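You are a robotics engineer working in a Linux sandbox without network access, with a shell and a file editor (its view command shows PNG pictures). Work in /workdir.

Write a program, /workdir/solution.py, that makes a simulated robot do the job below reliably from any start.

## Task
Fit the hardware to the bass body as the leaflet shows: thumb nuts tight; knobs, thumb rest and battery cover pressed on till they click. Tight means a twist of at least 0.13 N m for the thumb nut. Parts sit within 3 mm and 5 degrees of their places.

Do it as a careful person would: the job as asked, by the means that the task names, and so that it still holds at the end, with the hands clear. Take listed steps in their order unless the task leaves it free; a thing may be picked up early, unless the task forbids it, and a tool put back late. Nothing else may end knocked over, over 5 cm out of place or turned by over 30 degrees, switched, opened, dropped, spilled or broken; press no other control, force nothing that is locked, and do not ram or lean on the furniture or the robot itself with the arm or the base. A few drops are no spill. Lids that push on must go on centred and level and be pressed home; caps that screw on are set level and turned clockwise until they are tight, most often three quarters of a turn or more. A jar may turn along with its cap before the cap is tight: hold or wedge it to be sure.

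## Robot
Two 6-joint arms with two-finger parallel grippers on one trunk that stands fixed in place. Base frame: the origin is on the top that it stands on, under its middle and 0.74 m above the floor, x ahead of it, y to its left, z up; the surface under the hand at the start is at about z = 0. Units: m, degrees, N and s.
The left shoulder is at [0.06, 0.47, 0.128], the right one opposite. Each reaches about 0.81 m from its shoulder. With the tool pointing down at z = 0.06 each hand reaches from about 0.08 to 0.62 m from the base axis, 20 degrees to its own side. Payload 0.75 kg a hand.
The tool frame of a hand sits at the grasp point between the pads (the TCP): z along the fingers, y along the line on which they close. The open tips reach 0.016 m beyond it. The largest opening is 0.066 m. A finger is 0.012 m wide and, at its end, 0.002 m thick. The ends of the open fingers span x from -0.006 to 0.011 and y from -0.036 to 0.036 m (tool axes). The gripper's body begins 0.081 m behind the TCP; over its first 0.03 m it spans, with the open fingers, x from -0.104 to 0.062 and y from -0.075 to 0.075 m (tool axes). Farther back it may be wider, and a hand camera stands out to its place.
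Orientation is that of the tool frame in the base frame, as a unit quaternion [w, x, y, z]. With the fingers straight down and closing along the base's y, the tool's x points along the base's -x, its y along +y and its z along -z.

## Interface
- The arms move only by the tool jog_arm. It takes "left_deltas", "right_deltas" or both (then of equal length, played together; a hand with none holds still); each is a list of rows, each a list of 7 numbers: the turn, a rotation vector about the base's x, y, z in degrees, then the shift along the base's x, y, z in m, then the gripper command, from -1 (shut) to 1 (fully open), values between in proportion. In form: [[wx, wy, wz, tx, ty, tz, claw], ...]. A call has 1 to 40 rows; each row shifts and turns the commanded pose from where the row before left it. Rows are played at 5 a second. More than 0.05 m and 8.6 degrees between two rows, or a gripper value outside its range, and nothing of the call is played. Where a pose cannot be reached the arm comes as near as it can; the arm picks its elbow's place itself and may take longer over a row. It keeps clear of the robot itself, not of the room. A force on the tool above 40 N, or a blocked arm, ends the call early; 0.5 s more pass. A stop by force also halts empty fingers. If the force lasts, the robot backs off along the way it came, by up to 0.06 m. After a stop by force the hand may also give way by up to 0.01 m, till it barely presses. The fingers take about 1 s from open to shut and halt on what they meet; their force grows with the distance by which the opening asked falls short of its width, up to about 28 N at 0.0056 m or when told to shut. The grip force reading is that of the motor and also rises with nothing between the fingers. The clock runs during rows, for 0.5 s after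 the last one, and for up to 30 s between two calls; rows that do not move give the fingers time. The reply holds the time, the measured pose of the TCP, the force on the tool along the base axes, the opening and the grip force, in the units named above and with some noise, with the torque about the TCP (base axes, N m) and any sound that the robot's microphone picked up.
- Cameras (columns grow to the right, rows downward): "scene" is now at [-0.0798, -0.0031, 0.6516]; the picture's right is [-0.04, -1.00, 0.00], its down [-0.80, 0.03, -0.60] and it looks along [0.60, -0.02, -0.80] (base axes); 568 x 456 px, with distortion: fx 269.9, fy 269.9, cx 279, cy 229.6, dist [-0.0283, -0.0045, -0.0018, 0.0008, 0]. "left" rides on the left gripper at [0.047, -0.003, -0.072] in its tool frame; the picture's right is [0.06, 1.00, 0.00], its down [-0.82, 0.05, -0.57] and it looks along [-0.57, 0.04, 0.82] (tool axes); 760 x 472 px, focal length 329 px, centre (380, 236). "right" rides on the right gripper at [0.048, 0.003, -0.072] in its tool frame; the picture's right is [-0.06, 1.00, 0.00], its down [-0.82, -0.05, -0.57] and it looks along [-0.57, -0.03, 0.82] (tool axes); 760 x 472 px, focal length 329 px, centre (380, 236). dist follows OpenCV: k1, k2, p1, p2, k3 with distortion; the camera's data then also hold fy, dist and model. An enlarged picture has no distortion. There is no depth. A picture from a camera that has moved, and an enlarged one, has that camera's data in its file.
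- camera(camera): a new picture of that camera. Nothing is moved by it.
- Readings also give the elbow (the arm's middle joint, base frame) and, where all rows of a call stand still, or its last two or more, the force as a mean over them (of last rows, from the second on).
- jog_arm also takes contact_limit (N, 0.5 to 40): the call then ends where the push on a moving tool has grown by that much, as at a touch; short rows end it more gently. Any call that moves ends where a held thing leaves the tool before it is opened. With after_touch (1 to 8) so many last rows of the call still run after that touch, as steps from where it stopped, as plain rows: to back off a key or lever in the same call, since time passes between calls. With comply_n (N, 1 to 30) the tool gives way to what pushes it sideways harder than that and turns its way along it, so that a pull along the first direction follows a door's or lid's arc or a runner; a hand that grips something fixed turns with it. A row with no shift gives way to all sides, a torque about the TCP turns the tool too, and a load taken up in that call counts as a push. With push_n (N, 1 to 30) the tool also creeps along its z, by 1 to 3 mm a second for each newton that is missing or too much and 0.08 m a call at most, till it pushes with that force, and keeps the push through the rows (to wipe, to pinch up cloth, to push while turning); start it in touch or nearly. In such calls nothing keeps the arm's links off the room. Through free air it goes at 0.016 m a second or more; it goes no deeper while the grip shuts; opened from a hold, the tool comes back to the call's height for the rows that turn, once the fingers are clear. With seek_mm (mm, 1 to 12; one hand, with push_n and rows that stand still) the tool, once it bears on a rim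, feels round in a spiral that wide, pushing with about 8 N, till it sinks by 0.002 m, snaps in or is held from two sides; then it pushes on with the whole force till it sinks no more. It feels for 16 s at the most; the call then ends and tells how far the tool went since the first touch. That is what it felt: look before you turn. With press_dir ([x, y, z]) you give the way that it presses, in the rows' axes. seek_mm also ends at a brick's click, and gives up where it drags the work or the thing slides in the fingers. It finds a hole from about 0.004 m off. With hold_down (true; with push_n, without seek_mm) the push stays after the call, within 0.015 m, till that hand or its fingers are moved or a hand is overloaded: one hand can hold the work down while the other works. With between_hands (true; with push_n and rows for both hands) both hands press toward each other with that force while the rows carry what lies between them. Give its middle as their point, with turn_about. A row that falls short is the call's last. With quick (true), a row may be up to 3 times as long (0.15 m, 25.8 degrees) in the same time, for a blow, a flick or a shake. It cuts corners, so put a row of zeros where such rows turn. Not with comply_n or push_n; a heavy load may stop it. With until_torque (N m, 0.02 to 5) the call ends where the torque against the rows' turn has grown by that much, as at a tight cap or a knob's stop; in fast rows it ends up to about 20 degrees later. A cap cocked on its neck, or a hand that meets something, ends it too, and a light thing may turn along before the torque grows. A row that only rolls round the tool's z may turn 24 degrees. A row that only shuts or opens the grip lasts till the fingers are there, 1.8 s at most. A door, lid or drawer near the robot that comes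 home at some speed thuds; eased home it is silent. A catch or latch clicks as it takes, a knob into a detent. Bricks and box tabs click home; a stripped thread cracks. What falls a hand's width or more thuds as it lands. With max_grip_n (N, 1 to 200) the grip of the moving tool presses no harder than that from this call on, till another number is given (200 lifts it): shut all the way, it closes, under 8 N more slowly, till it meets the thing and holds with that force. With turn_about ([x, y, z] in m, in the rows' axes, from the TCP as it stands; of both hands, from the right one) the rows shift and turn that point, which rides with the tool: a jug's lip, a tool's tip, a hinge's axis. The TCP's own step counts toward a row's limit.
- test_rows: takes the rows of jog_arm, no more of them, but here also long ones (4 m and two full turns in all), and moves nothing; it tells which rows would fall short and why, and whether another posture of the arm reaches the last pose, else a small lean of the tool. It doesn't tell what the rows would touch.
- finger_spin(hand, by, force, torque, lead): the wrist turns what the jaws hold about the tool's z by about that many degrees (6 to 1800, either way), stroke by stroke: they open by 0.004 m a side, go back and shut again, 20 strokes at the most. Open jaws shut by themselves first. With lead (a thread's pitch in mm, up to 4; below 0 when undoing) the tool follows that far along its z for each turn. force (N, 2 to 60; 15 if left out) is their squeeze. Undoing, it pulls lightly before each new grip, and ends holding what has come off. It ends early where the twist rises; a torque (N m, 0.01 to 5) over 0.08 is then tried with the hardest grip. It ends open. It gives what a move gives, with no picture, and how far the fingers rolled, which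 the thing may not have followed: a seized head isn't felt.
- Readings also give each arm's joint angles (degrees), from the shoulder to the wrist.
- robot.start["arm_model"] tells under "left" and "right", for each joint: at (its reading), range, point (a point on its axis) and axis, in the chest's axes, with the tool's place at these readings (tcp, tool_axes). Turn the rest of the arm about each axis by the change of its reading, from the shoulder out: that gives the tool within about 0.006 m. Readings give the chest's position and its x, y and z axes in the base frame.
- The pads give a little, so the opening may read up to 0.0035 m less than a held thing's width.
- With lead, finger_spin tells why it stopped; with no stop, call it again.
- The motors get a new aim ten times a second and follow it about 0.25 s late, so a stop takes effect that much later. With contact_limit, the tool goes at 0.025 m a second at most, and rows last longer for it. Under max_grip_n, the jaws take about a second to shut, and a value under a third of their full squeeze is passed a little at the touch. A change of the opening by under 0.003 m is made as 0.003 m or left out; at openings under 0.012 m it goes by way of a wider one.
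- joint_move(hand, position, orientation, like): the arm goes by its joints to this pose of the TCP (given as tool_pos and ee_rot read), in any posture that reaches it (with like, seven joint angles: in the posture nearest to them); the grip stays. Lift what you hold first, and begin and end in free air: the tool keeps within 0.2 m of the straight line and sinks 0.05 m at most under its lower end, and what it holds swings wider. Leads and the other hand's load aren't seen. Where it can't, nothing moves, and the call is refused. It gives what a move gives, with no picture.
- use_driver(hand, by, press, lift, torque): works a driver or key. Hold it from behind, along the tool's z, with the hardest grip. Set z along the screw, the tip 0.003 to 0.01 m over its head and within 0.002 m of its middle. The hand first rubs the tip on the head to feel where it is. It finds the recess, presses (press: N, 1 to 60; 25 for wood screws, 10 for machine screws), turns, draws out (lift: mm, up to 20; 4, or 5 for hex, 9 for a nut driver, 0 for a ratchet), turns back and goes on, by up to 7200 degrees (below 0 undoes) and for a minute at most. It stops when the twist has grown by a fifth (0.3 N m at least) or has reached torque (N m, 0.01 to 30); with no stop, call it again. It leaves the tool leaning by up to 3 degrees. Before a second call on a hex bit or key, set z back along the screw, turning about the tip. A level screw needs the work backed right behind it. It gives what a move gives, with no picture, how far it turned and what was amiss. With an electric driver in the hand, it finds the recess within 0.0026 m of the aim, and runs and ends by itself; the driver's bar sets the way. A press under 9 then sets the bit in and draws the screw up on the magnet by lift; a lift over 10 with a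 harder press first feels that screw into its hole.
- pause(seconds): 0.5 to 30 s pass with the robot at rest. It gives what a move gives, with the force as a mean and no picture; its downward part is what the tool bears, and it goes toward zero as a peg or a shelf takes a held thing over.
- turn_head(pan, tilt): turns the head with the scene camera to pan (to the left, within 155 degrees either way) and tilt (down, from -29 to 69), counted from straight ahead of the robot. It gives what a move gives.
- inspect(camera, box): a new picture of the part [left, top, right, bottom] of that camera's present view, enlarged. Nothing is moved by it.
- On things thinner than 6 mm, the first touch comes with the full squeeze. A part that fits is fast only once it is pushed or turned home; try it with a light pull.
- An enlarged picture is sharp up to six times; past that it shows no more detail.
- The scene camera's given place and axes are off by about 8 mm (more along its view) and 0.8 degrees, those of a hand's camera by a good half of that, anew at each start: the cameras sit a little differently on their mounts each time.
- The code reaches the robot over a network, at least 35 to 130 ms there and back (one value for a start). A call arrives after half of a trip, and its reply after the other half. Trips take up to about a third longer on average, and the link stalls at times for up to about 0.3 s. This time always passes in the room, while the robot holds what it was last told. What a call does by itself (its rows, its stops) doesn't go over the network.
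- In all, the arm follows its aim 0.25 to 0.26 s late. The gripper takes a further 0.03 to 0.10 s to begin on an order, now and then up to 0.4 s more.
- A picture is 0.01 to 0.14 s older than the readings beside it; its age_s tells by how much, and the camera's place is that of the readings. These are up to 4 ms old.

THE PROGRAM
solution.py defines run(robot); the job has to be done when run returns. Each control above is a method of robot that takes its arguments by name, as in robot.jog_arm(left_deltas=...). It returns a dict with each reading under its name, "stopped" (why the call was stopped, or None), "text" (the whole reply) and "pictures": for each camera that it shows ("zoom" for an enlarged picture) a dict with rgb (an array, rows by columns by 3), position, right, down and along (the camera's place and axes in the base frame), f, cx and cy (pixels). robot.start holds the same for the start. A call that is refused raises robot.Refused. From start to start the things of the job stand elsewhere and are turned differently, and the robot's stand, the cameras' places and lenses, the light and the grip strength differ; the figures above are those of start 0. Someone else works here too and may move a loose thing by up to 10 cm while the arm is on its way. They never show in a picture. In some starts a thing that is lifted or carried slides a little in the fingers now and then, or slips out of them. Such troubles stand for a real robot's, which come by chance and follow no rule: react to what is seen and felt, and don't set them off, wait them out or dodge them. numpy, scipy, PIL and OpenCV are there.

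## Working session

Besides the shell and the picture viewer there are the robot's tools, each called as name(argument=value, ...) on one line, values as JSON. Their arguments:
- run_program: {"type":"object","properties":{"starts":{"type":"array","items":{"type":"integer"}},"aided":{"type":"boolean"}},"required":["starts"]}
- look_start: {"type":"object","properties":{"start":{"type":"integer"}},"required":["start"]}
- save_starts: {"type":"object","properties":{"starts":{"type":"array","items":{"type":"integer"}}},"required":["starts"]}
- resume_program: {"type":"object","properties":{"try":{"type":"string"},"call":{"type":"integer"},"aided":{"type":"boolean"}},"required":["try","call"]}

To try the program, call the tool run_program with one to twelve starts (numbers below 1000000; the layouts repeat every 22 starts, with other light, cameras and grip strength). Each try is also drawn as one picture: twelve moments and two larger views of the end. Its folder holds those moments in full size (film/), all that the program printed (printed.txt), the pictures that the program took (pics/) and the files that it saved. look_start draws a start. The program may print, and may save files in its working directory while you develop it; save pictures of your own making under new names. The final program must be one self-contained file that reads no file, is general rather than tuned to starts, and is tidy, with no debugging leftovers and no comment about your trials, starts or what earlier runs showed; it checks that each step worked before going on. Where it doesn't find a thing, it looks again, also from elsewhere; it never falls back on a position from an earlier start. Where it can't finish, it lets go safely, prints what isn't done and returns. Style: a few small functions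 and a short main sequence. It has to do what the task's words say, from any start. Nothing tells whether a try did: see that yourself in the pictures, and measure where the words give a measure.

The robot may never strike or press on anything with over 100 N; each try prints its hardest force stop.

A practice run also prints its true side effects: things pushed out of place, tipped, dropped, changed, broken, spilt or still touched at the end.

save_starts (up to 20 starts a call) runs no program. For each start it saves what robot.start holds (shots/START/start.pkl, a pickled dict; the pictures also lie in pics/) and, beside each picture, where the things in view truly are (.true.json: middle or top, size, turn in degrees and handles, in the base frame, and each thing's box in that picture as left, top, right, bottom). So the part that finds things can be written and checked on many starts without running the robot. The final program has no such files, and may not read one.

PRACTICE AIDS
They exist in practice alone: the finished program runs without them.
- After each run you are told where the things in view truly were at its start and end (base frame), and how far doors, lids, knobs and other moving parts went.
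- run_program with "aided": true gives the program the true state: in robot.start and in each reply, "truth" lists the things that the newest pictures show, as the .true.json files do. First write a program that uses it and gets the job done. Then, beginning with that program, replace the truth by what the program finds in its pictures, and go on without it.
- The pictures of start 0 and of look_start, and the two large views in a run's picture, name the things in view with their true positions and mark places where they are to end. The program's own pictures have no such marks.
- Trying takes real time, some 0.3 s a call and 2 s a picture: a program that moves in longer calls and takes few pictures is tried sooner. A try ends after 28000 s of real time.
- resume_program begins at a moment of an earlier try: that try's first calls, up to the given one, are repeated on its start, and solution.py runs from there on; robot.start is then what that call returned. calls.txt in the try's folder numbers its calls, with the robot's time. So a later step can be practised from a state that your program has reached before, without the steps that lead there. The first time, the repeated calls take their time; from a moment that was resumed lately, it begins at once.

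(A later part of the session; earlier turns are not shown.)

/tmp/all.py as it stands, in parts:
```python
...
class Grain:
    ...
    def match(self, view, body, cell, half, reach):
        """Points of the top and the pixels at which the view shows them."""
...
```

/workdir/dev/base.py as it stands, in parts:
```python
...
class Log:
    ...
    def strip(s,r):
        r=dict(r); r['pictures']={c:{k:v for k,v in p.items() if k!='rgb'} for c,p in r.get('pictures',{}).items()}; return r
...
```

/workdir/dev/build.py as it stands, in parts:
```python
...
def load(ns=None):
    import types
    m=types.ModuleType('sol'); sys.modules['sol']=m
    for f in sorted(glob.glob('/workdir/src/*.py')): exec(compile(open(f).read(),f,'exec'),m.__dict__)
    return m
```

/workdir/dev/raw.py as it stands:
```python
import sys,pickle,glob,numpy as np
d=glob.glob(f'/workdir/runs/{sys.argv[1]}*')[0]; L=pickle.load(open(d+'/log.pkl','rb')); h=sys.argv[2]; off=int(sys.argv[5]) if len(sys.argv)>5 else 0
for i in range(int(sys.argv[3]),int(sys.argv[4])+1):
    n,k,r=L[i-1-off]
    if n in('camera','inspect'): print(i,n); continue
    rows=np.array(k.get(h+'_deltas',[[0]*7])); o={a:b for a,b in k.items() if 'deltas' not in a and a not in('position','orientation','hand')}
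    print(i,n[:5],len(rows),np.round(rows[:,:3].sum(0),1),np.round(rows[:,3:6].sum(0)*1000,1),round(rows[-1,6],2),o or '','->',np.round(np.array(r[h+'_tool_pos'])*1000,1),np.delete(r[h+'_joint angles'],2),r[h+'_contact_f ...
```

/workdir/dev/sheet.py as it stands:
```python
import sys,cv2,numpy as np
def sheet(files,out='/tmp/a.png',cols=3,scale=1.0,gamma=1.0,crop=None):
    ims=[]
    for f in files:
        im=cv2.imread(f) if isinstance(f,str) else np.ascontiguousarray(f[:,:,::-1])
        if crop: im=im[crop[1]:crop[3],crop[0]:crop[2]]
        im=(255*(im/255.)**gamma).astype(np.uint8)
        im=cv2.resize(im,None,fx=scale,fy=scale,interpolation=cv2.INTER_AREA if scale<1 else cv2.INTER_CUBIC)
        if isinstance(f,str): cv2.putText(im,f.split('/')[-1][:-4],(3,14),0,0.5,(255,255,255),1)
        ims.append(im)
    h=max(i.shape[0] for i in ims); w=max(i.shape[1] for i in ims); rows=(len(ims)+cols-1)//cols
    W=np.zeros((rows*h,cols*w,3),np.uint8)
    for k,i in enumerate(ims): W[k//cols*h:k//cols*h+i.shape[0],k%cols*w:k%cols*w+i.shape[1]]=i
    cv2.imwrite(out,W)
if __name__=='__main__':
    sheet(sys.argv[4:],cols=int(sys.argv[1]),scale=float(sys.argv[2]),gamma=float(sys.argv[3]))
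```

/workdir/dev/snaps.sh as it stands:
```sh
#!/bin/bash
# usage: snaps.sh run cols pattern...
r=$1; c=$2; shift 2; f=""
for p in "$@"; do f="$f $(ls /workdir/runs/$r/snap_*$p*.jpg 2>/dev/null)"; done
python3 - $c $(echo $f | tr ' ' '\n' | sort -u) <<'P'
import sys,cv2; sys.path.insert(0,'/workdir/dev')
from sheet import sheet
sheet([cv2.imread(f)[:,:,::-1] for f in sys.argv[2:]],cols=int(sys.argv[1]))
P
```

```bash
cd /workdir && python3 dev/raw.py 026_start31 right 460 468 | cut -c1-220; echo; python3 dev/raw.py 026_start33 right 584 591 | cut -c1-220; python3 dev/raw.py 026_start33 right 618 623 | cut -c1-220; awk '$1>=488 && $1<=730' runs/026_start33/log.txt | grep -v " body " | cut -c1-150 | head -120
```

```text
460 jog_a 21 [ -1.2  -0.8 -19.2] [ 374.9 -173.3  -46.8] -0.03  -> [ 597.5 -281.7   56.4] [18.4 46.8 49.7  2.6 80.1 80. ] [-12.7, -3.7, -1.1] 0.0322 
461 inspect
462 jog_a 10 [-1.1  0.2 -0.2] [ -0.2   4.1 -20.3] 0.04  -> [ 600.9 -277.1   40.4] [19.  48.9 48.9  1.9 78.9 80.6] [3.0, 0.0, 2.0] 0.035 
463 jog_a 10 [-0.   0.1 -0.2] [-1.3 -1.6 -1.5] 0.04  -> [ 597.9 -278.2   34.1] [19.  49.  49.8  1.6 78.6 81.3] [5.7, 0.9, 2.4] 0.035 
464 jog_a 10 [ 0.2 -0.3  0.2] [ 0.8 -0.3  2.3] 0.04  -> [ 599.7 -280.4   38.7] [18.7 48.7 49.6  1.9 78.7 80.6] [3.7, 1.3, 2.6] 0.035 
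465 jog_a 10 [ 0.  -0.1  0.1] [-0.1  0.7  0.1] 0.04  -> [ 600.8 -279.6   38.8] [18.7 48.7 49.6  1.9 78.4 80.4] [3.7, 0.9, 1.2] 0.035 
466 jog_a 10 [-0.  0. -0.] [-0.4  0.3  0. ] 0.04  -> [ 597.4 -278.1   34.6] [19.  48.7 50.4  1.9 78.2 80.9] [-5.0, -1.0, -0.2] 0.035 
467 jog_a 6 [ 0.1 -0.5 -0. ] [  3.1  -3.4 -10.3] 0.04  -> [ 601.5 -280.    29.7] [18.7 49.1 50.5  1.7 76.8 80.7] [-3.1, -0.7, 2.8] 0.035 
468 jog_a 5 [0.3 0.4 0.2] [-3.2  4.8 -5.3] 0.04  -> [ 597.9 -278.1   20.4] [19.  49.3 52.   1.9 75.6 80.9] [3.2, 0.3, 2.0] 0.035 

584 jog_a 12 [-2.  -1.  71.7] [-1.1 -2.3  3.3] -0.03  -> [454.9 -73.8  97.6] [45.2 47.3 40.8 -0.2 92.3 88.2] [7.3, 7.8, 2.2] 0.0323 
585 camera
586 jog_a 10 [-0.7  0.1  0.2] [ -0.4   1.5 -30. ] -0.03  -> [458.4 -73.9  82.9] [44.9 47.  44.3 -0.1 88.2 87.5] [-4.7, -5.0, 0.2] 0.0323 
587 jog_a 10 [-0.4 -0.3 -0.1] [-2.5  1.  -1.2] -0.03  -> [454.  -72.3  82. ] [45.5 46.3 45.7 -0.7 87.4 88.4] [-3.7, -3.1, 1.4] 0.0323 
588 jog_a 10 [-0.1  0.   0.1] [ 0.9 -0.3 -0.2] -0.03  -> [456.7 -73.5  81.4] [45.3 47.  44.6 -0.9 88.1 88.2] [-3.9, -6.5, 0.2] 0.0323 
589 jog_a 10 [0.1 0.  0.1] [-0.3  0.2  0.1] -0.03  -> [456.4 -72.4  83.4] [45.3 47.1 44.  -0.6 88.5 87.9] [1.6, 1.0, 3.3] 0.0323 
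590 jog_a 7 [ 0.5 -0.5 -0.2] [-0.  -0.1 -3.9] -0.03  -> [453.6 -74.3  64. ] [45.5 47.  47.9 -0.9 85.4 88.5] [2.6, 2.2, 1.6] 0.0321 
591 pause 1 [0 0 0] [0 0 0] 0 {'seconds': 1} -> [453.6 -74.2  64.1] [45.5 47.  47.9 -0.9 85.4 88.5] [3.5, 2.7, 0.4] 0.0323 
618 jog_a 20 [ -3.3  -1.4 131.5] [-1.8 -3.   2.4] -0.03  -> [455.2 -73.1 112.4] [45.  47.6 37.4  0.4 95.2 28.1] [-1.8, -1.1, 2.0] 0.0323 
619 camera
620 jog_a 10 [-1.5 -0.4  0.3] [ -0.7   0.6 -44.6] -0.03  -> [455.2 -74.5  68.7] [45.4 47.7 45.6 -0.9 87.4 27.9] [2.1, 1.2, 1.8] 0.0323 
621 jog_a 10 [ 0.7 -0.4 -0.1] [0.3 0.8 9.2] -0.03  -> [455.7 -72.7  81.2] [45.3 47.  44.5 -0.6 88.2 28.1] [1.7, 1.8, 3.3] 0.0323 
622 jog_a 6 [ 1.  -1.   0.1] [ 1.6 -0.8  4.1] -0.03  -> [455.6 -74.1  68.3] [45.3 47.  46.9 -0.8 85.9 28.1] [6.4, 7.7, 1.1] 0.0323 
623 pause 1 [0 0 0] [0 0 0] 0 {'seconds': 1} -> [455.6 -74.2  68.3] [45.3 47.  47.  -0.8 85.9 28.1] [6.8, 5.9, 1.0] 0.0323 
488 933s   fitted thumb nut 0.88 1.00 [-0.24 -0.12  0.01] [-0.06 -0.29  0.37]
488 933s CK 7
488 933s LEG thumb nut right 20.20 0.00 True (422.8 -351.8 0.0 0.0°) (459.6 -72.6 48.0 27.9°) 0.00
490 939s   sight thumb nut 0.83 0.21 1.00 [-0.01  0.14 -0.16] [-0.07 -0.5   0.91]
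492 944s   settle [ 0.24  0.16 -0.19] [-0.15 -0.57  0.76]
493 947s   down [-0.05 -0.07 -0.26] [ 1.06 -0.65 -1.14]
494 948s   grip 19.00 20.20 33.10 [-0.28  0.   -0.06] [ 0.89 -1.24 -0.19]
498 953s   held 0.93 0.93 0.80 [ 0.04 -0.11  0.03] [-0.17  0.01  0.34] [ 0.06 -0.14  0.06] [-0.19  0.01  0.36]
509 980s   aimed (0, 0) [-0.16 -0.01  0.12] [-0.48 -0.36 -2.35]
510 982s   pushed [ 0.15  0.03 -0.13] [0.27 0.31 5.89] [3.3, 3.2, 15.2]
512 982s   held 0.94 0.94 0.79 [0.13 0.04 0.07] [ 0.03 -0.02  0.01] [0.14 0.07 0.16] [ 0.05 -0.02 -0.01]
512 982s   IN 6.06 [-0.09  0.07 -0.23] [-0.    0.07  6.05]
512 982s   roll -160.00 160.00
514 986s   stroke 5.81 19.40 [-0.12, -0.01, 0.01] 159.12 False
518 989s   fitted thumb nut 0.90 1.00 [ 0.41 -0.1   0.  ] [0.24 0.14 6.03]
518 989s   TRUTH [459. -71.  62.] 32.00 0 [54. 70.]
525 1006s   settle [-0.11  0.09  0.14] [ 0.6  -0.35 -1.88]
526 1008s   down [-0.09  0.06  0.19] [0.33 0.39 1.62]
527 1010s   grip 19.20 [0.25 0.03 0.2 ] [-0.22  1.02  3.11]
527 1010s   roll -160.00 160.00
529 1012s   stroke 5.62 19.40 [0.08, -0.18, 0.01] 159.15 False
530 1012s   after [-0.03  0.51  2.94]
531 1016s   regrip [0. 0. 0.] [-0.19 -0.3   4.79]
535 1020s   fitted thumb nut 0.90 1.00 [ 0.33 -0.34 -0.  ] [-0.06 -0.31  5.69]
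535 1020s   TRUTH [458. -72.  61.] -39.00 0 [53. 69.]
539 1031s   settle [ 0.28  0.13 -0.12] [ 0.19  0.34 -0.89]
540 1033s   down [-0.01  0.09  0.01] [ 0.25 -0.59  0.13]
541 1034s   grip 19.60 [-0.02 -0.05  0.21] [ 0.01 -0.03  0.42]
541 1034s   roll -160.00 160.00
543 1037s   stroke 5.20 19.60 [0.15, -0.23, 0.03] 159.12 False
544 1037s   after [0.03 0.57 0.27]
545 1041s   regrip [0. 0. 0.] [ 0.31 -0.28  1.31]
547 1046s   stroke 4.31 19.40 [0.15, -0.1, 0.01] 159.02 False
548 1046s   after [-0.39 -0.71 -0.33]
549 1051s   regrip [0. 0. 0.] [ 0.07 -0.42  0.02]
551 1056s   stroke 3.43 19.40 [0.12, -0.22, 0.06] 158.99 False
552 1056s   after [-0.18 -0.12  2.05]
556 1059s   fitted thumb nut 0.90 1.00 [0.39 0.07 0.  ] [0.2  0.16 3.6 ]
556 1059s   TRUTH [458. -72.  59.] -110.00 0 [51. 67.]
562 1073s   settle [-0.21  0.08 -0.21] [-0.19 -0.46 -0.81]
563 1075s   down [0.15 0.1  0.27] [ 1.19 -1.09  0.78]
564 1076s   grip 19.00 [0.13 0.11 0.26] [ 1.3  -1.17  2.88]
564 1076s   roll -160.00 160.00
566 1078s   stroke 3.24 19.40 [0.12, -0.02, 0.07] 159.03 False
567 1078s   after [-0.7  -1.79  2.64]
571 1082s   fitted thumb nut 0.90 1.00 [ 0.45 -0.07  0.06] [0.23 0.06 3.54]
571 1082s   TRUTH [457. -74.  59.] 179.00 0 [51. 67.]
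574 1088s   settle [-0.32  0.01 -0.27] [ 0.11 -0.26 -2.44]
575 1090s   down [ 0.16 -0.04  0.22] [ 0.62  0.12 -0.02]
576 1091s   grip 19.20 [ 0.15 -0.04  0.21] [0.82 0.04 2.08]
576 1091s   roll -160.00 160.00
578 1093s   stroke 3.04 19.40 [0.18, -0.1, 0.01] 159.41 False
579 1093s   after [-0.2  -0.44  2.12]
583 1096s   fitted thumb nut 0.89 1.00 [ 0.25 -0.17 -0.01] [0.19 0.05 3.19]
583 1096s   TRUTH [456. -74.  59.] 107.00 0 [51. 67.]
589 1110s   settle [ 0.01 -0.05 -0.2 ] [-0.5  -0.56 -1.7 ]
590 1112s   down [ 0.68 -0.26  0.21] [2.36 1.37 8.68]
590 1112s TROUBLE thumb nut the hand does not get there
599 1127s   fitted thumb nut 0.84 1.00 [ 0.66  0.67 -0.07] [-0.5   0.17  3.79]
599 1127s   TRUTH [456. -74.  59.] 107.00 0 [51. 67.]
604 1137s   settle [-0.06  0.05 -0.08] [ 0.25  0.06 -0.45]
605 1139s   down [-0.04  0.   -0.1 ] [ 0.37 -0.38 -0.53]
606 1140s   grip 19.20 [ 0.35 -0.06 -0.19] [0.7  0.12 1.25]
606 1140s   roll -160.00 160.00
608 1143s   stroke 2.62 19.40 [0.17, -0.08, 0.04] 159.54 False
609 1143s   after [-0.43 -0.67  1.03]
610 1148s   regrip [0. 0. 0.] [-0.06 -0.38  1.09]
612 1152s   stroke 1.73 19.40 [0.05, 0.17, 0.02] 159.02 False
613 1152s   after [-0.32 -0.64  3.56]
617 1156s   fitted thumb nut 0.88 1.00 [0.35 0.09 0.01] [0.18 0.05 1.78]
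617 1156s   TRUTH [456. -75.  58.] -2.00 0 [50. 66.]
621 1166s   settle [ 0.11 -0.16  0.03] [-0.15 -0.75  0.64]
622 1168s   down [ 0.36 -0.12 -0.  ] [-0.03  0.63  4.53]
622 1168s TROUBLE thumb nut the hand does not get there
631 1183s   fitted thumb nut 0.83 1.00 [0.27 0.47 0.  ] [-0.43  0.09  2.43]
631 1183s   TRUTH [456. -75.  58.] -2.00 0 [50. 66.]
635 1190s   settle [-0.07  0.12  0.01] [ 0.27 -0.06 -2.03]
636 1192s   down [-0.02  0.11  0.01] [ 0.38 -0.02 -1.05]
637 1193s   grip 19.80 [ 0.03  0.2  -0.01] [ 0.21  0.12 -0.14]
637 1193s   roll -160.00 160.00
639 1196s   stroke 1.29 20.10 [-0.13, 0.19, 0.02] 159.31 False
640 1196s   after [-0.32 -0.38 -0.  ]
641 1200s   regrip [0. 0. 0.] [ 0.62  0.16 -0.56]
643 1211s   stroke 0.40 19.60 [0.19, -0.15, 0.04] 159.22 False
644 1211s   after [-0.12 -0.    1.23]
645 1215s   regrip [0. 0. 0.] [-0.44 -0.01 -0.68]
647 1220s    > jog_arm stopped in row 12 (right hand): the torque grew by the amount asked 
647 1220s   stroke 0.17 19.00 [0.18, -0.16, -0.14] -75.50 True
651 1223s   fitted thumb nut 0.88 1.00 [-0.23 -0.03 -0.01] [-0.07 -0.04  0.21]
651 1223s   TRUTH [456. -75.  56.] 159.00 0 [48. 64.]
656 1235s   settle [ 0.27  0.13 -0.06] [0.05 0.32 1.19]
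657 1236s   down [-0.02  0.11 -0.07] [ 0.35 -0.74 -0.82]
658 1237s   grip 19.20 [-0.3   0.13  0.12] [-0.6  -0.69  0.38]
668 1251s   tighten True 9 [0.11 0.12 0.14 0.15 0.14 0.18 0.19 0.2  0.28] 19.20
672 1254s   fitted thumb nut 0.89 1.00 [0.07 0.37 0.02] [-0.28  0.29  0.06]
672 1254s   TRUTH [456. -75.  56.] 148.00 0 [48. 64.]
672 1254s CK 8
672 1254s LEG thumb nut right 20.20 24.00 False (668.7 -289.3 0.0 -120.0°) (241.5 -102.3 0.0 -60.0°) 4.67
675 1264s   sight thumb nut 0.78 0.37 1.00 [-0.03 -0.03  0.1 ] [-0.08 -0.99  2.76]
677 1270s   settle [-0.03 -0.22  0.06] [ 0.78 -0.15  0.68]
678 1272s   down [-0.06 -0.02  0.13] [0.78 0.54 0.73]
679 1273s   grip 19.40 20.20 33.00 [-0.07  0.25  0.18] [-0.14  0.44  0.44]
682 1281s   held 0.87 0.88 0.77 [-0.16  0.25  0.01] [-0.25  0.15  1.26] [0.14 0.92 0.12] [-0.09  0.06  1.33]
686 1291s   laid [ 0.21  0.11 -0.18] [-0.08  2.39  0.81]
688 1294s LEG thumb nut right 20.20 0.00 True (241.5 -99.9 0.0 89.8°) (440.9 -32.6 45.0 27.1°) 0.90
690 1302s   sight thumb nut 0.76 0.25 1.00 [-0.09 -0.05 -0.12] [-2.01  2.79  2.66]
691 1304s   settle [-0.04 -0.32 -0.01] [-0.81 -0.32 -1.02]
692 1307s   down [ 0.14  0.02 -0.46] [ 0.91 -0.53 -0.24]
693 1308s   grip 19.60 20.20 32.90 [ 0.09 -0.   -0.33] [ 1.11 -0.59  0.24]
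697 1314s   held 0.93 0.93 0.82 [-0.06  0.2   0.08] [-0.37  0.1   2.13] [-0.04  0.08  0.19] [-0.48  0.09  2.25]
707 1338s   aimed (0, 0) [-0.06 -0.04 -0.09] [-0.19  0.31  1.45]
708 1340s   pushed [0.04 0.08 0.01] [-0.37 -0.33  6.58] [-7.9, -10.8, -4.5]
710 1340s   held 0.94 0.94 0.78 [ 0.13 -0.04  0.02] [-0.26 -0.06  0.54] [ 0.15 -0.07 -0.03] [-0.29 -0.07  0.57]
710 1340s   IN 6.17 [-0.14  0.04  0.08] [-0.04  0.07  6.15]
710 1340s   roll -160.00 160.00
712 1343s   stroke 5.83 19.40 [-0.14, 0.06, 0.01] 159.31 False
716 1346s   fitted thumb nut 0.26 0.91 [ 1.56 -0.43 -0.01] [-0.29 -0.22  4.56]
716 1346s TROUBLE thumb nut the thumb nut is not at its place
726 1366s   examine thumb nut 0.55 49.56 0.53 0.68 0.20 (457.0 -18.4 12.8 -75.0°) 106.52
728 1368s   examine thumb nut 0.62 26.79 0.91 0.91 0.10 (444.5 -44.8 55.1 -0.1°) 179.47
```

```bash
cd /workdir && ls runs/026_start33/snap_0[7-9]* runs/026_start33/snap_1* | xargs -n1 basename | tr '\n' ' ' | cut -c1-1500; python3 dev/raw.py 026_start33 right 707 722 | cut -c1-200; dev/snaps.sh 026_start33 4 0710 0716 072 ; awk '$1>=711 && $1<=730' runs/026_start33/log.txt | cut -c1-150 | head -20
```

```text
snap_0710_held.jpg snap_0716_fitted.jpg snap_0724_examine.jpg snap_0726_close.jpg snap_0728_close.jpg snap_0737_examine.jpg snap_0739_close.jpg snap_0741_close.jpg snap_0743_examine.jpg snap_0745_examine.jpg snap_0747_close.jpg snap_0749_close.jpg snap_0751_examine.jpg snap_0753_close.jpg snap_0755_close.jpg snap_0757_examine.jpg snap_0759_close.jpg snap_0761_examine.jpg snap_0763_examine.jpg snap_0767_examine.jpg snap_0769_close.jpg snap_0772_examine.jpg snap_0774_close.jpg snap_0776_close.jpg snap_0779_examine.jpg snap_0781_close.jpg snap_0783_close.jpg snap_0785_examine.jpg snap_0787_close.jpg snap_0790_examine.jpg snap_0792_examine.jpg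 snap_0794_examine.jpg snap_0796_close.jpg snap_0798_close.jpg snap_0800_examine.jpg snap_0802_examine.jpg snap_0804_examine.jpg snap_0806_examine.jpg snap_0808_close.jpg snap_0811_examine.jpg snap_0813_examine.jpg snap_0815_close.jpg snap_0817_examine.jpg snap_0819_close.jpg snap_0821_examine.jpg snap_0823_close.jpg snap_0825_close.jpg snap_0827_examine.jpg snap_0830_examine.jpg snap_0832_examine.jpg snap_0834_examine.jpg snap_0836_close.jpg snap_0838_examine.jpg snap_0841_examine.jpg snap_0844_examine.jpg snap_0846_examine.jpg snap_0849_examine.jpg snap_0851_examine.jpg snap_0853_close.jpg snap_0855_examine.jpg snap_0857_close.jpg snap_0859_part.jpg snap_0867_examine.jpg snap_0869_close.jpg snap_0878_examine.jpg snap_0881_examine.jpg snap_0883_examine.jpg snap_0885_examine.jpg snap_0887_close.jpg snap_0890_examine.jpg snap_0892_examine.jpg
707 jog_a 10 [-0.1 -0.1  0.1] [-0.2  0.1  0. ] -1.0  -> [438.8 -31.4  77.2] [49.4 54.5 31.2 -0.6 94.  25.1] [2.8, 3.4, 1.8] 0.019 
708 jog_a 5 [0. 0. 0.] [0. 0. 0.] -1.0 {'push_n': 3, 'press_dir': [0, 0, -1]} -> [438.2 -31.5  74.7] [49.4 54.2 32.  -0.6 93.3 25.2] [-7.9, -10.8, -4.5] 0.019 
709 camera
710 inspect
711 jog_a 1 [ 0.8 -0.5  0. ] [1.5 0.4 8.6] -1.0  -> [439.3 -30.4  80.7] [49.5 54.5 30.3 -0.7 94.4 25.2] [4.3, 5.5, 1.9] 0.019 
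712 jog_a 6 [   4.5    3.4 -134.7] [0. 0. 0.] -1.0 {'until_torque': 0.1, 'max_grip_n': 18} -> [438.7 -29.7  81.1] [ 49.4  54.6  30.2  -0.3  94.4 159.3] [3.6, 4.7, 1.0] 0.0194 
713 jog_a 1 [0. 0. 0.] [0. 0. 0.] -0.15  -> [439.  -29.8  85.2] [ 49.4  54.5  29.5  -0.3  94.9 159.8] [-8.4, -9.8, -1.5] 0.0283 
714 jog_a 8 [ 0.3 -0.3 -0. ] [-6.7 -8.9 30.8] -0.15  -> [432.9 -38.   93.4] [ 49.3  51.6  33.5  -0.2  95.  159.9] [9.6, 11.6, 0.9] 0.0283 
715 camera
716 inspect
717 pause 1 [0 0 0] [0 0 0] 0 {'seconds': 1} -> [432.8 -38.1  93.9] [ 49.3  51.5  33.5  -0.2  95.  159.9] [8.1, 10.2, -0.5] 0.0283 
718 jog_a 1 [0. 0. 0.] [0. 0. 0.] -0.14  -> [432.8 -38.2  94.1] [ 49.3  51.5  33.6  -0.2  95.  159.9] [7.6, 9.6, -0.2] 0.0283 
719 jog_a 8 [ 0.   0.  -0.1] [-6.  -8.4 24.9] -0.14  -> [426.9 -45.2 121.6] [ 49.2  48.5  34.1  -0.2  97.5 160. ] [10.6, 11.8, 0.5] 0.0283 
720 jog_a 24 [ -3.8  -0.6 107.9] [-128.6 -425.1  154.2] -0.14  -> [ 303.  -471.4  295.8] [ -0.6 -19.6  97.1   0.4 104.    2.5] [5.4, 0.5, 3.1] 0.0283 
721 joint 1 [0 0 0] [0 0 0] 0  -> [ 303.4 -470.6  274.4] [-1.000e-01 -2.010e+01  1.017e+02  0.000e+00  1.002e+02  3.000e-01] [5.1, -0.8, 3.1] 0.0283 
722 jog_a 16 [  5.  -11.9  42.9] [ 90.3 398.4 -90.4] -0.14  -> [390.4 -72.3 184.2] [51.  23.8 66.1 -1.8 78.1  8.4] [-4.3, -6.8, -2.6] 0.0283 
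712 1343s   stroke 5.83 19.40 [-0.14, 0.06, 0.01] 159.31 False
715 1346s   body 172 [-0.03 -0.03 -0.  ] [-0.4  -0.23  0.07]
716 1346s   fitted thumb nut 0.26 0.91 [ 1.56 -0.43 -0.01] [-0.29 -0.22  4.56]
716 1346s TROUBLE thumb nut the thumb nut is not at its place
726 1366s   examine thumb nut 0.55 49.56 0.53 0.68 0.20 (457.0 -18.4 12.8 -75.0°) 106.52
728 1368s   examine thumb nut 0.62 26.79 0.91 0.91 0.10 (444.5 -44.8 55.1 -0.1°) 179.47
```

View /tmp/a.png

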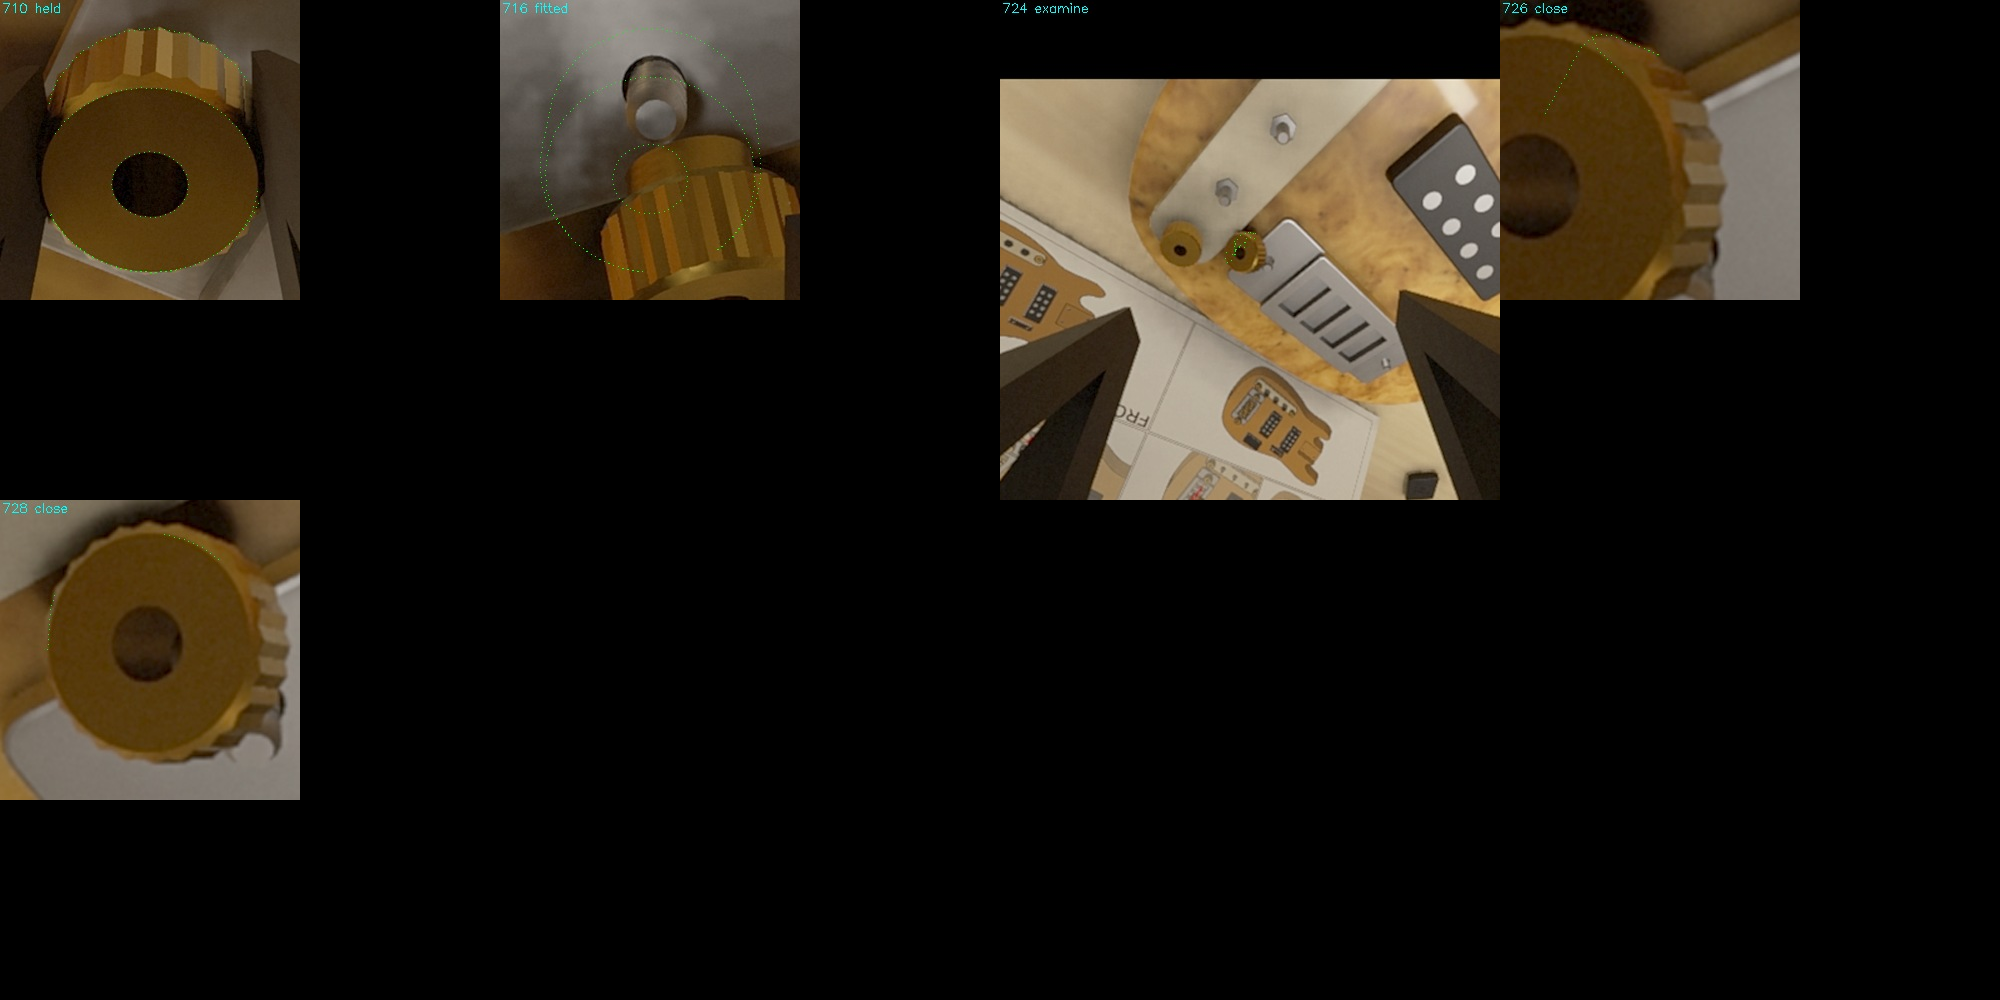

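```bash
cd /workdir && for s in 28 32; do grep -B9 "too deep" runs/026_start$s/log.txt | cut -c1-170; done; grep -h tighten runs/026_*/log.txt | cut -c1-140; dev/snaps.sh 026_start33 4 0857 0859 0997 0999 
```

```text
1212 2213s   held 0.92 0.92 0.83 [-0.06  0.17  0.31] [-0.17  0.16 -0.19] [-0.07  0.21  0.31] [-0.16  0.16 -0.21]
1215 2221s   laid [-0.1   0.04  0.  ] [0.22 0.74 0.3 ]
1217 2224s LEG battery cover right 36.00 0.00 True (124.8 59.2 0.0 0.0°) (373.5 -73.6 36.8 89.5°) 0.00
1220 2235s   sight battery cover 0.92 0.38 1.00 [-0.    0.01  0.08] [-0.49  1.34  0.37]
1222 2241s   settle [-0.09 -0.01 -0.17] [ 0.84 -0.45 -1.19]
1223 2243s   down [-0.18  0.35  0.18] [-0.17  0.93  0.4 ]
1224 2244s   grip 34.90 36.00 30.60 [0.41 0.28 0.14] [0.04 2.48 3.6 ]
1227 2252s   body 382 [0.05 0.06 0.06] [-0.91  0.22  0.08]
1227 2252s   held 0.91 0.91 0.81 [-0.04  0.16  0.05] [ 0.34  0.05 -0.49] [-0.08  0.22  0.06] [ 0.36  0.06 -0.53]
1227 2252s TROUBLE battery cover the battery cover lies too deep in the fingers
1029 1974s   laid [-0.83 -0.    0.52] [ 0.62 -2.42  1.64]
1031 1978s LEG battery cover right 58.00 4.00 True (183.7 12.2 0.0 -89.5°) (457.2 -33.3 36.8 91.8°) 2.88
1034 1988s   sight battery cover 0.89 0.39 1.00 [ 0.   -0.43  0.38] [ 2.2   1.33 -0.9 ]
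1037 1996s   settle [ 0.09  0.16 -0.21] [-0.81  0.51  0.58]
1038 1998s   down [ 0.11 -0.1   0.05] [ 0.15 -0.88  0.62]
1039 2000s   grip 56.80 58.00 33.00 [ 0.09 -0.19  0.08] [ 0.35 -0.91  0.79]
1042 2010s   body 0 [ 0.  0. -0.] [0. 0. 0.]
1042 2010s   body 248 [-1.73  0.97  0.37] [-0.93 -3.51 -9.88]
1043 2010s   held 0.89 0.90 0.83 [-0.07 -0.32  0.2 ] [-0.21  0.14 -0.01] [-0.07 -0.46  0.21] [-0.23  0.14  0.01]
1043 2010s TROUBLE battery cover the battery cover lies too deep in the fingers
335 695s   tighten True 7 [0.09 0.07 0.11 0.15 0.21 0.17 0.25] 18.90
415 853s   tighten True 9 [0.15 0.14 0.15 0.17 0.2  0.16 0.17 0.19 0.24] 19.50
524 1043s   tighten False 12 [ 0.14  0.16  0.08  0.09  0.14  0.08  0.04 -0.02  0.01  0.    0.07  0.07] 18.90
550 1080s   tighten True 12 [0.17 0.22 0.19 0.14 0.21 0.15 0.14 0.15 0.11 0.12 0.06 0.02] 19.50
678 1325s   tighten True 2 [0.2  0.26] 19.20
334 710s   tighten True 7 [0.17 0.17 0.14 0.21 0.2  0.19 0.24] 19.30
672 1194s   tighten True 11 [ 0.07  0.07  0.01 -0.    0.03  0.12  0.11  0.12  0.21  0.18  0.23] 19.10
756 1360s   tighten True 6 [4.58 5.73 6.88] [0.21 0.14 0.23] 19.10
861 1568s   tighten True 12 [-0.02  0.01  0.07  0.11  0.11  0.16  0.14  0.16  0.18  0.18  0.16  0.19] 19.10
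369 782s   tighten True 5 [0.19 0.2  0.2  0.2  0.25] 19.20
455 953s   tighten True 10 [0.04 0.02 0.03 0.06 0.14 0.15 0.14 0.15 0.19 0.26] 19.20
562 1168s   tighten True 5 [0.14 0.18 0.18 0.18 0.27] 19.20
678 1389s   tighten True 12 [0.16 0.15 0.17 0.19 0.18 0.15 0.17 0.14 0.11 0.12 0.09 0.12] 19.80
348 715s   tighten True 6 [8.02 8.59 8.59] [0.13 0.21 0.24] 19.00
458 913s   tighten False 12 [0.08 0.06 0.01 0.04 0.07 0.06 0.14 0.09 0.16 0.14 0.18 0.16] 19.00
474 932s   tighten True 4 [0.05 0.08 0.17 0.29] 19.00
564 1105s   tighten True 5 [0.12 0.22 0.2  0.16 0.23] 19.00
662 1286s   tighten True 4 [0.16 0.18 0.2  0.24] 19.00
484 930s   tighten True 12 [0.1  0.16 0.12 0.16 0.18 0.2  0.16 0.21 0.18 0.16 0.15 0.1 ] 19.80
668 1251s   tighten True 9 [0.11 0.12 0.14 0.15 0.14 0.18 0.19 0.2  0.28] 19.20
```

View /tmp/a.png

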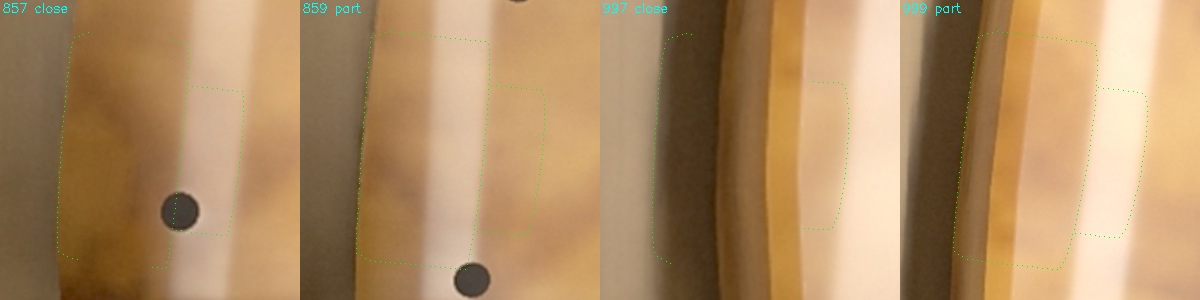

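```bash
cd /workdir && python3 dev/raw.py 026_start32 right 1039 1047 | cut -c1-200; python3 - <<'E'
import pickle,glob,re,numpy as np
L=pickle.load(open('/workdir/runs/026_start32/log.pkl','rb'))
for i in (1041,1042,1043):
    n,k,r=L[i-1]; print(n,r['time'],{c:(p.get('age_s'),np.round(p['position'],4)) for c,p in r['pictures'].items()},r.get('right_tool_pos'))
# all big body deviations
for d in sorted(glob.glob('/workdir/runs/02[46]_*')):
    for l in open(d+'/log.txt'):
        m=re.match(r'(\d+) \d+s +body (\d+) \[(.*)\] \[(.*)\]',l)
        if m and int(m[2])>=15:
            t=np.array(m[4].split(),float); a=np.array(m[3].split(),float)
            if abs(t[2])>2.5 or np.abs(a[:2]).max()>0.8: print(d[-11:],l.strip())
E
```

```text
1039 jog_a 1 [0. 0. 0.] [0. 0. 0.] -1.0 {'max_grip_n': 200} -> [195.6   0.5  17.8] [73.  37.2 75.2  2.4 72.4 73.7] [-0.1, -2.0, 5.8] 0.0568 
1040 jog_a 9 [ 1.7 -0.7  0. ] [ 2.   4.3 26.8] -1.0  -> [193.9  -0.6  23.7] [73.2 36.6 75.1  2.2 73.4 74. ] [0.0, -1.3, -2.3] 0.0568 
1041 jog_a 35 [ -1.2   3.9 179.3] [261.6 -54.4  44. ] -1.0  -> [453.9 -48.5  84. ] [  48.9   60.6   18.    -5.8  103.6 -130.4] [1.9, 2.2, 1.0] 0.0568 
1042 camera
1043 inspect
1044 pause 1 [0 0 0] [0 0 0] 0 {'seconds': 1} -> [453.4 -48.8  81.3] [  48.9   60.6   18.5   -5.8  103.5 -130.4] [2.9, 1.4, 1.4] 0.0568 
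1045 jog_a 13 [ 0.8 -0.5  0.4] [-15.2 -13.2  31.7] -1.0  -> [440.2 -64.8  91.9] [  48.8   51.    35.3   -5.5   97.8 -130.3] [1.8, 2.2, -1.9] 0.0568 
1046 jog_a 35 [  -0.2   -6.1 -179.1] [-246.    65.   -67.5] -1.0  -> [197.3   2.2  54.1] [72.3 37.4 67.7  3.6 82.9 73.3] [1.7, 1.8, 3.3] 0.0568 
1047 inspect
jog_arm 2009.9 {} [0.4539, -0.0485, 0.084]Traceback (most recent call last):
  File "<stdin>", line 4, in <module>
KeyError: 'time'
```

```bash
cd /workdir && python3 - <<'E'
import pickle,glob,re,numpy as np
L=pickle.load(open('/workdir/runs/026_start32/log.pkl','rb'))
for i in (1041,1042,1043):
    n,k,r=L[i-1]; print(n,[a for a in r if not a.startswith(('left','right'))],{c:(p.get('age_s'),np.round(p['position'],4)) for c,p in r['pictures'].items()},r.get('right_tool_pos'))
print(L[1040][2]['text'][-600:])
for d in sorted(glob.glob('/workdir/runs/02[46]_*')):
    for l in open(d+'/log.txt'):
        m=re.match(r'(\d+) \d+s +body (\d+) \[(.*)\] \[(.*)\]',l)
        if m and int(m[2])>=15:
            t=np.array(m[4].split(),float); a=np.array(m[3].split(),float)
            if abs(t[2])>2.5 or np.abs(a[:2]).max()>0.8: print(d[-11:],l.strip())
E
```

```text
jog_arm ['stopped', 'text', 'time', 'chest position', 'chest axes', 'head pan, tilt', 'truth', 'pictures'] {} [0.4539, -0.0485, 0.084]
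camera ['stopped', 'text', 'taken', 'truth', 'pictures'] {'right': (0.05, array([ 0.4983, -0.0454,  0.1572]))} None
inspect ['stopped', 'text', '1.95 times; it has an f, cx and cy of its own', 'truth', 'pictures'] {'zoom': (0.035, array([ 0.498 , -0.0455,  0.155 ]))} None
oint angles: [-0.2, -21.9, 0.0, 99.2, 0.4, 100.6, -0.5]
left_elbow: [0.0029, 0.47, 0.4289]
right_tool_pos: [0.4539, -0.0485, 0.084]
right_ee_rot: [0.047, 0.998, -0.018, 0.025]
right_contact_force: [1.9, 2.2, 1.0]
right_ft_torque: [-0.11, 0.16, -0.01]
right_grip_width: 0.0568
right_gripper_force: 33.3
right_joint angles: [48.9, 60.6, 0.0, 18.0, -5.8, 103.6, -130.4]
right_elbow: [0.2512, -0.2511, 0.223]
right joints allow a turn about the tool's z of: [300.0, -40.0]
chest position: [-0.0001, 0.0, 0.1279]
chest axes: [[1.0, 0.0, 0.0], [0.0, 1.0, 0.0], [0.0, 0.0, 1.0]]
head pan, tilt: [-0.1, 58.1]
026_start32 531 1036s   body 27 [-0.57  0.67  0.  ] [-0.37 -0.31 -3.83]
026_start32 535 1046s   body 26 [-1.15  0.82 -0.44] [ 1.31 -0.52 -5.8 ]
026_start32 879 1682s   body 51 [-0.9  -0.01 -0.15] [ 0.55 -0.66 -2.31]
026_start32 1042 2010s   body 248 [-1.73  0.97  0.37] [-0.93 -3.51 -9.88]
```

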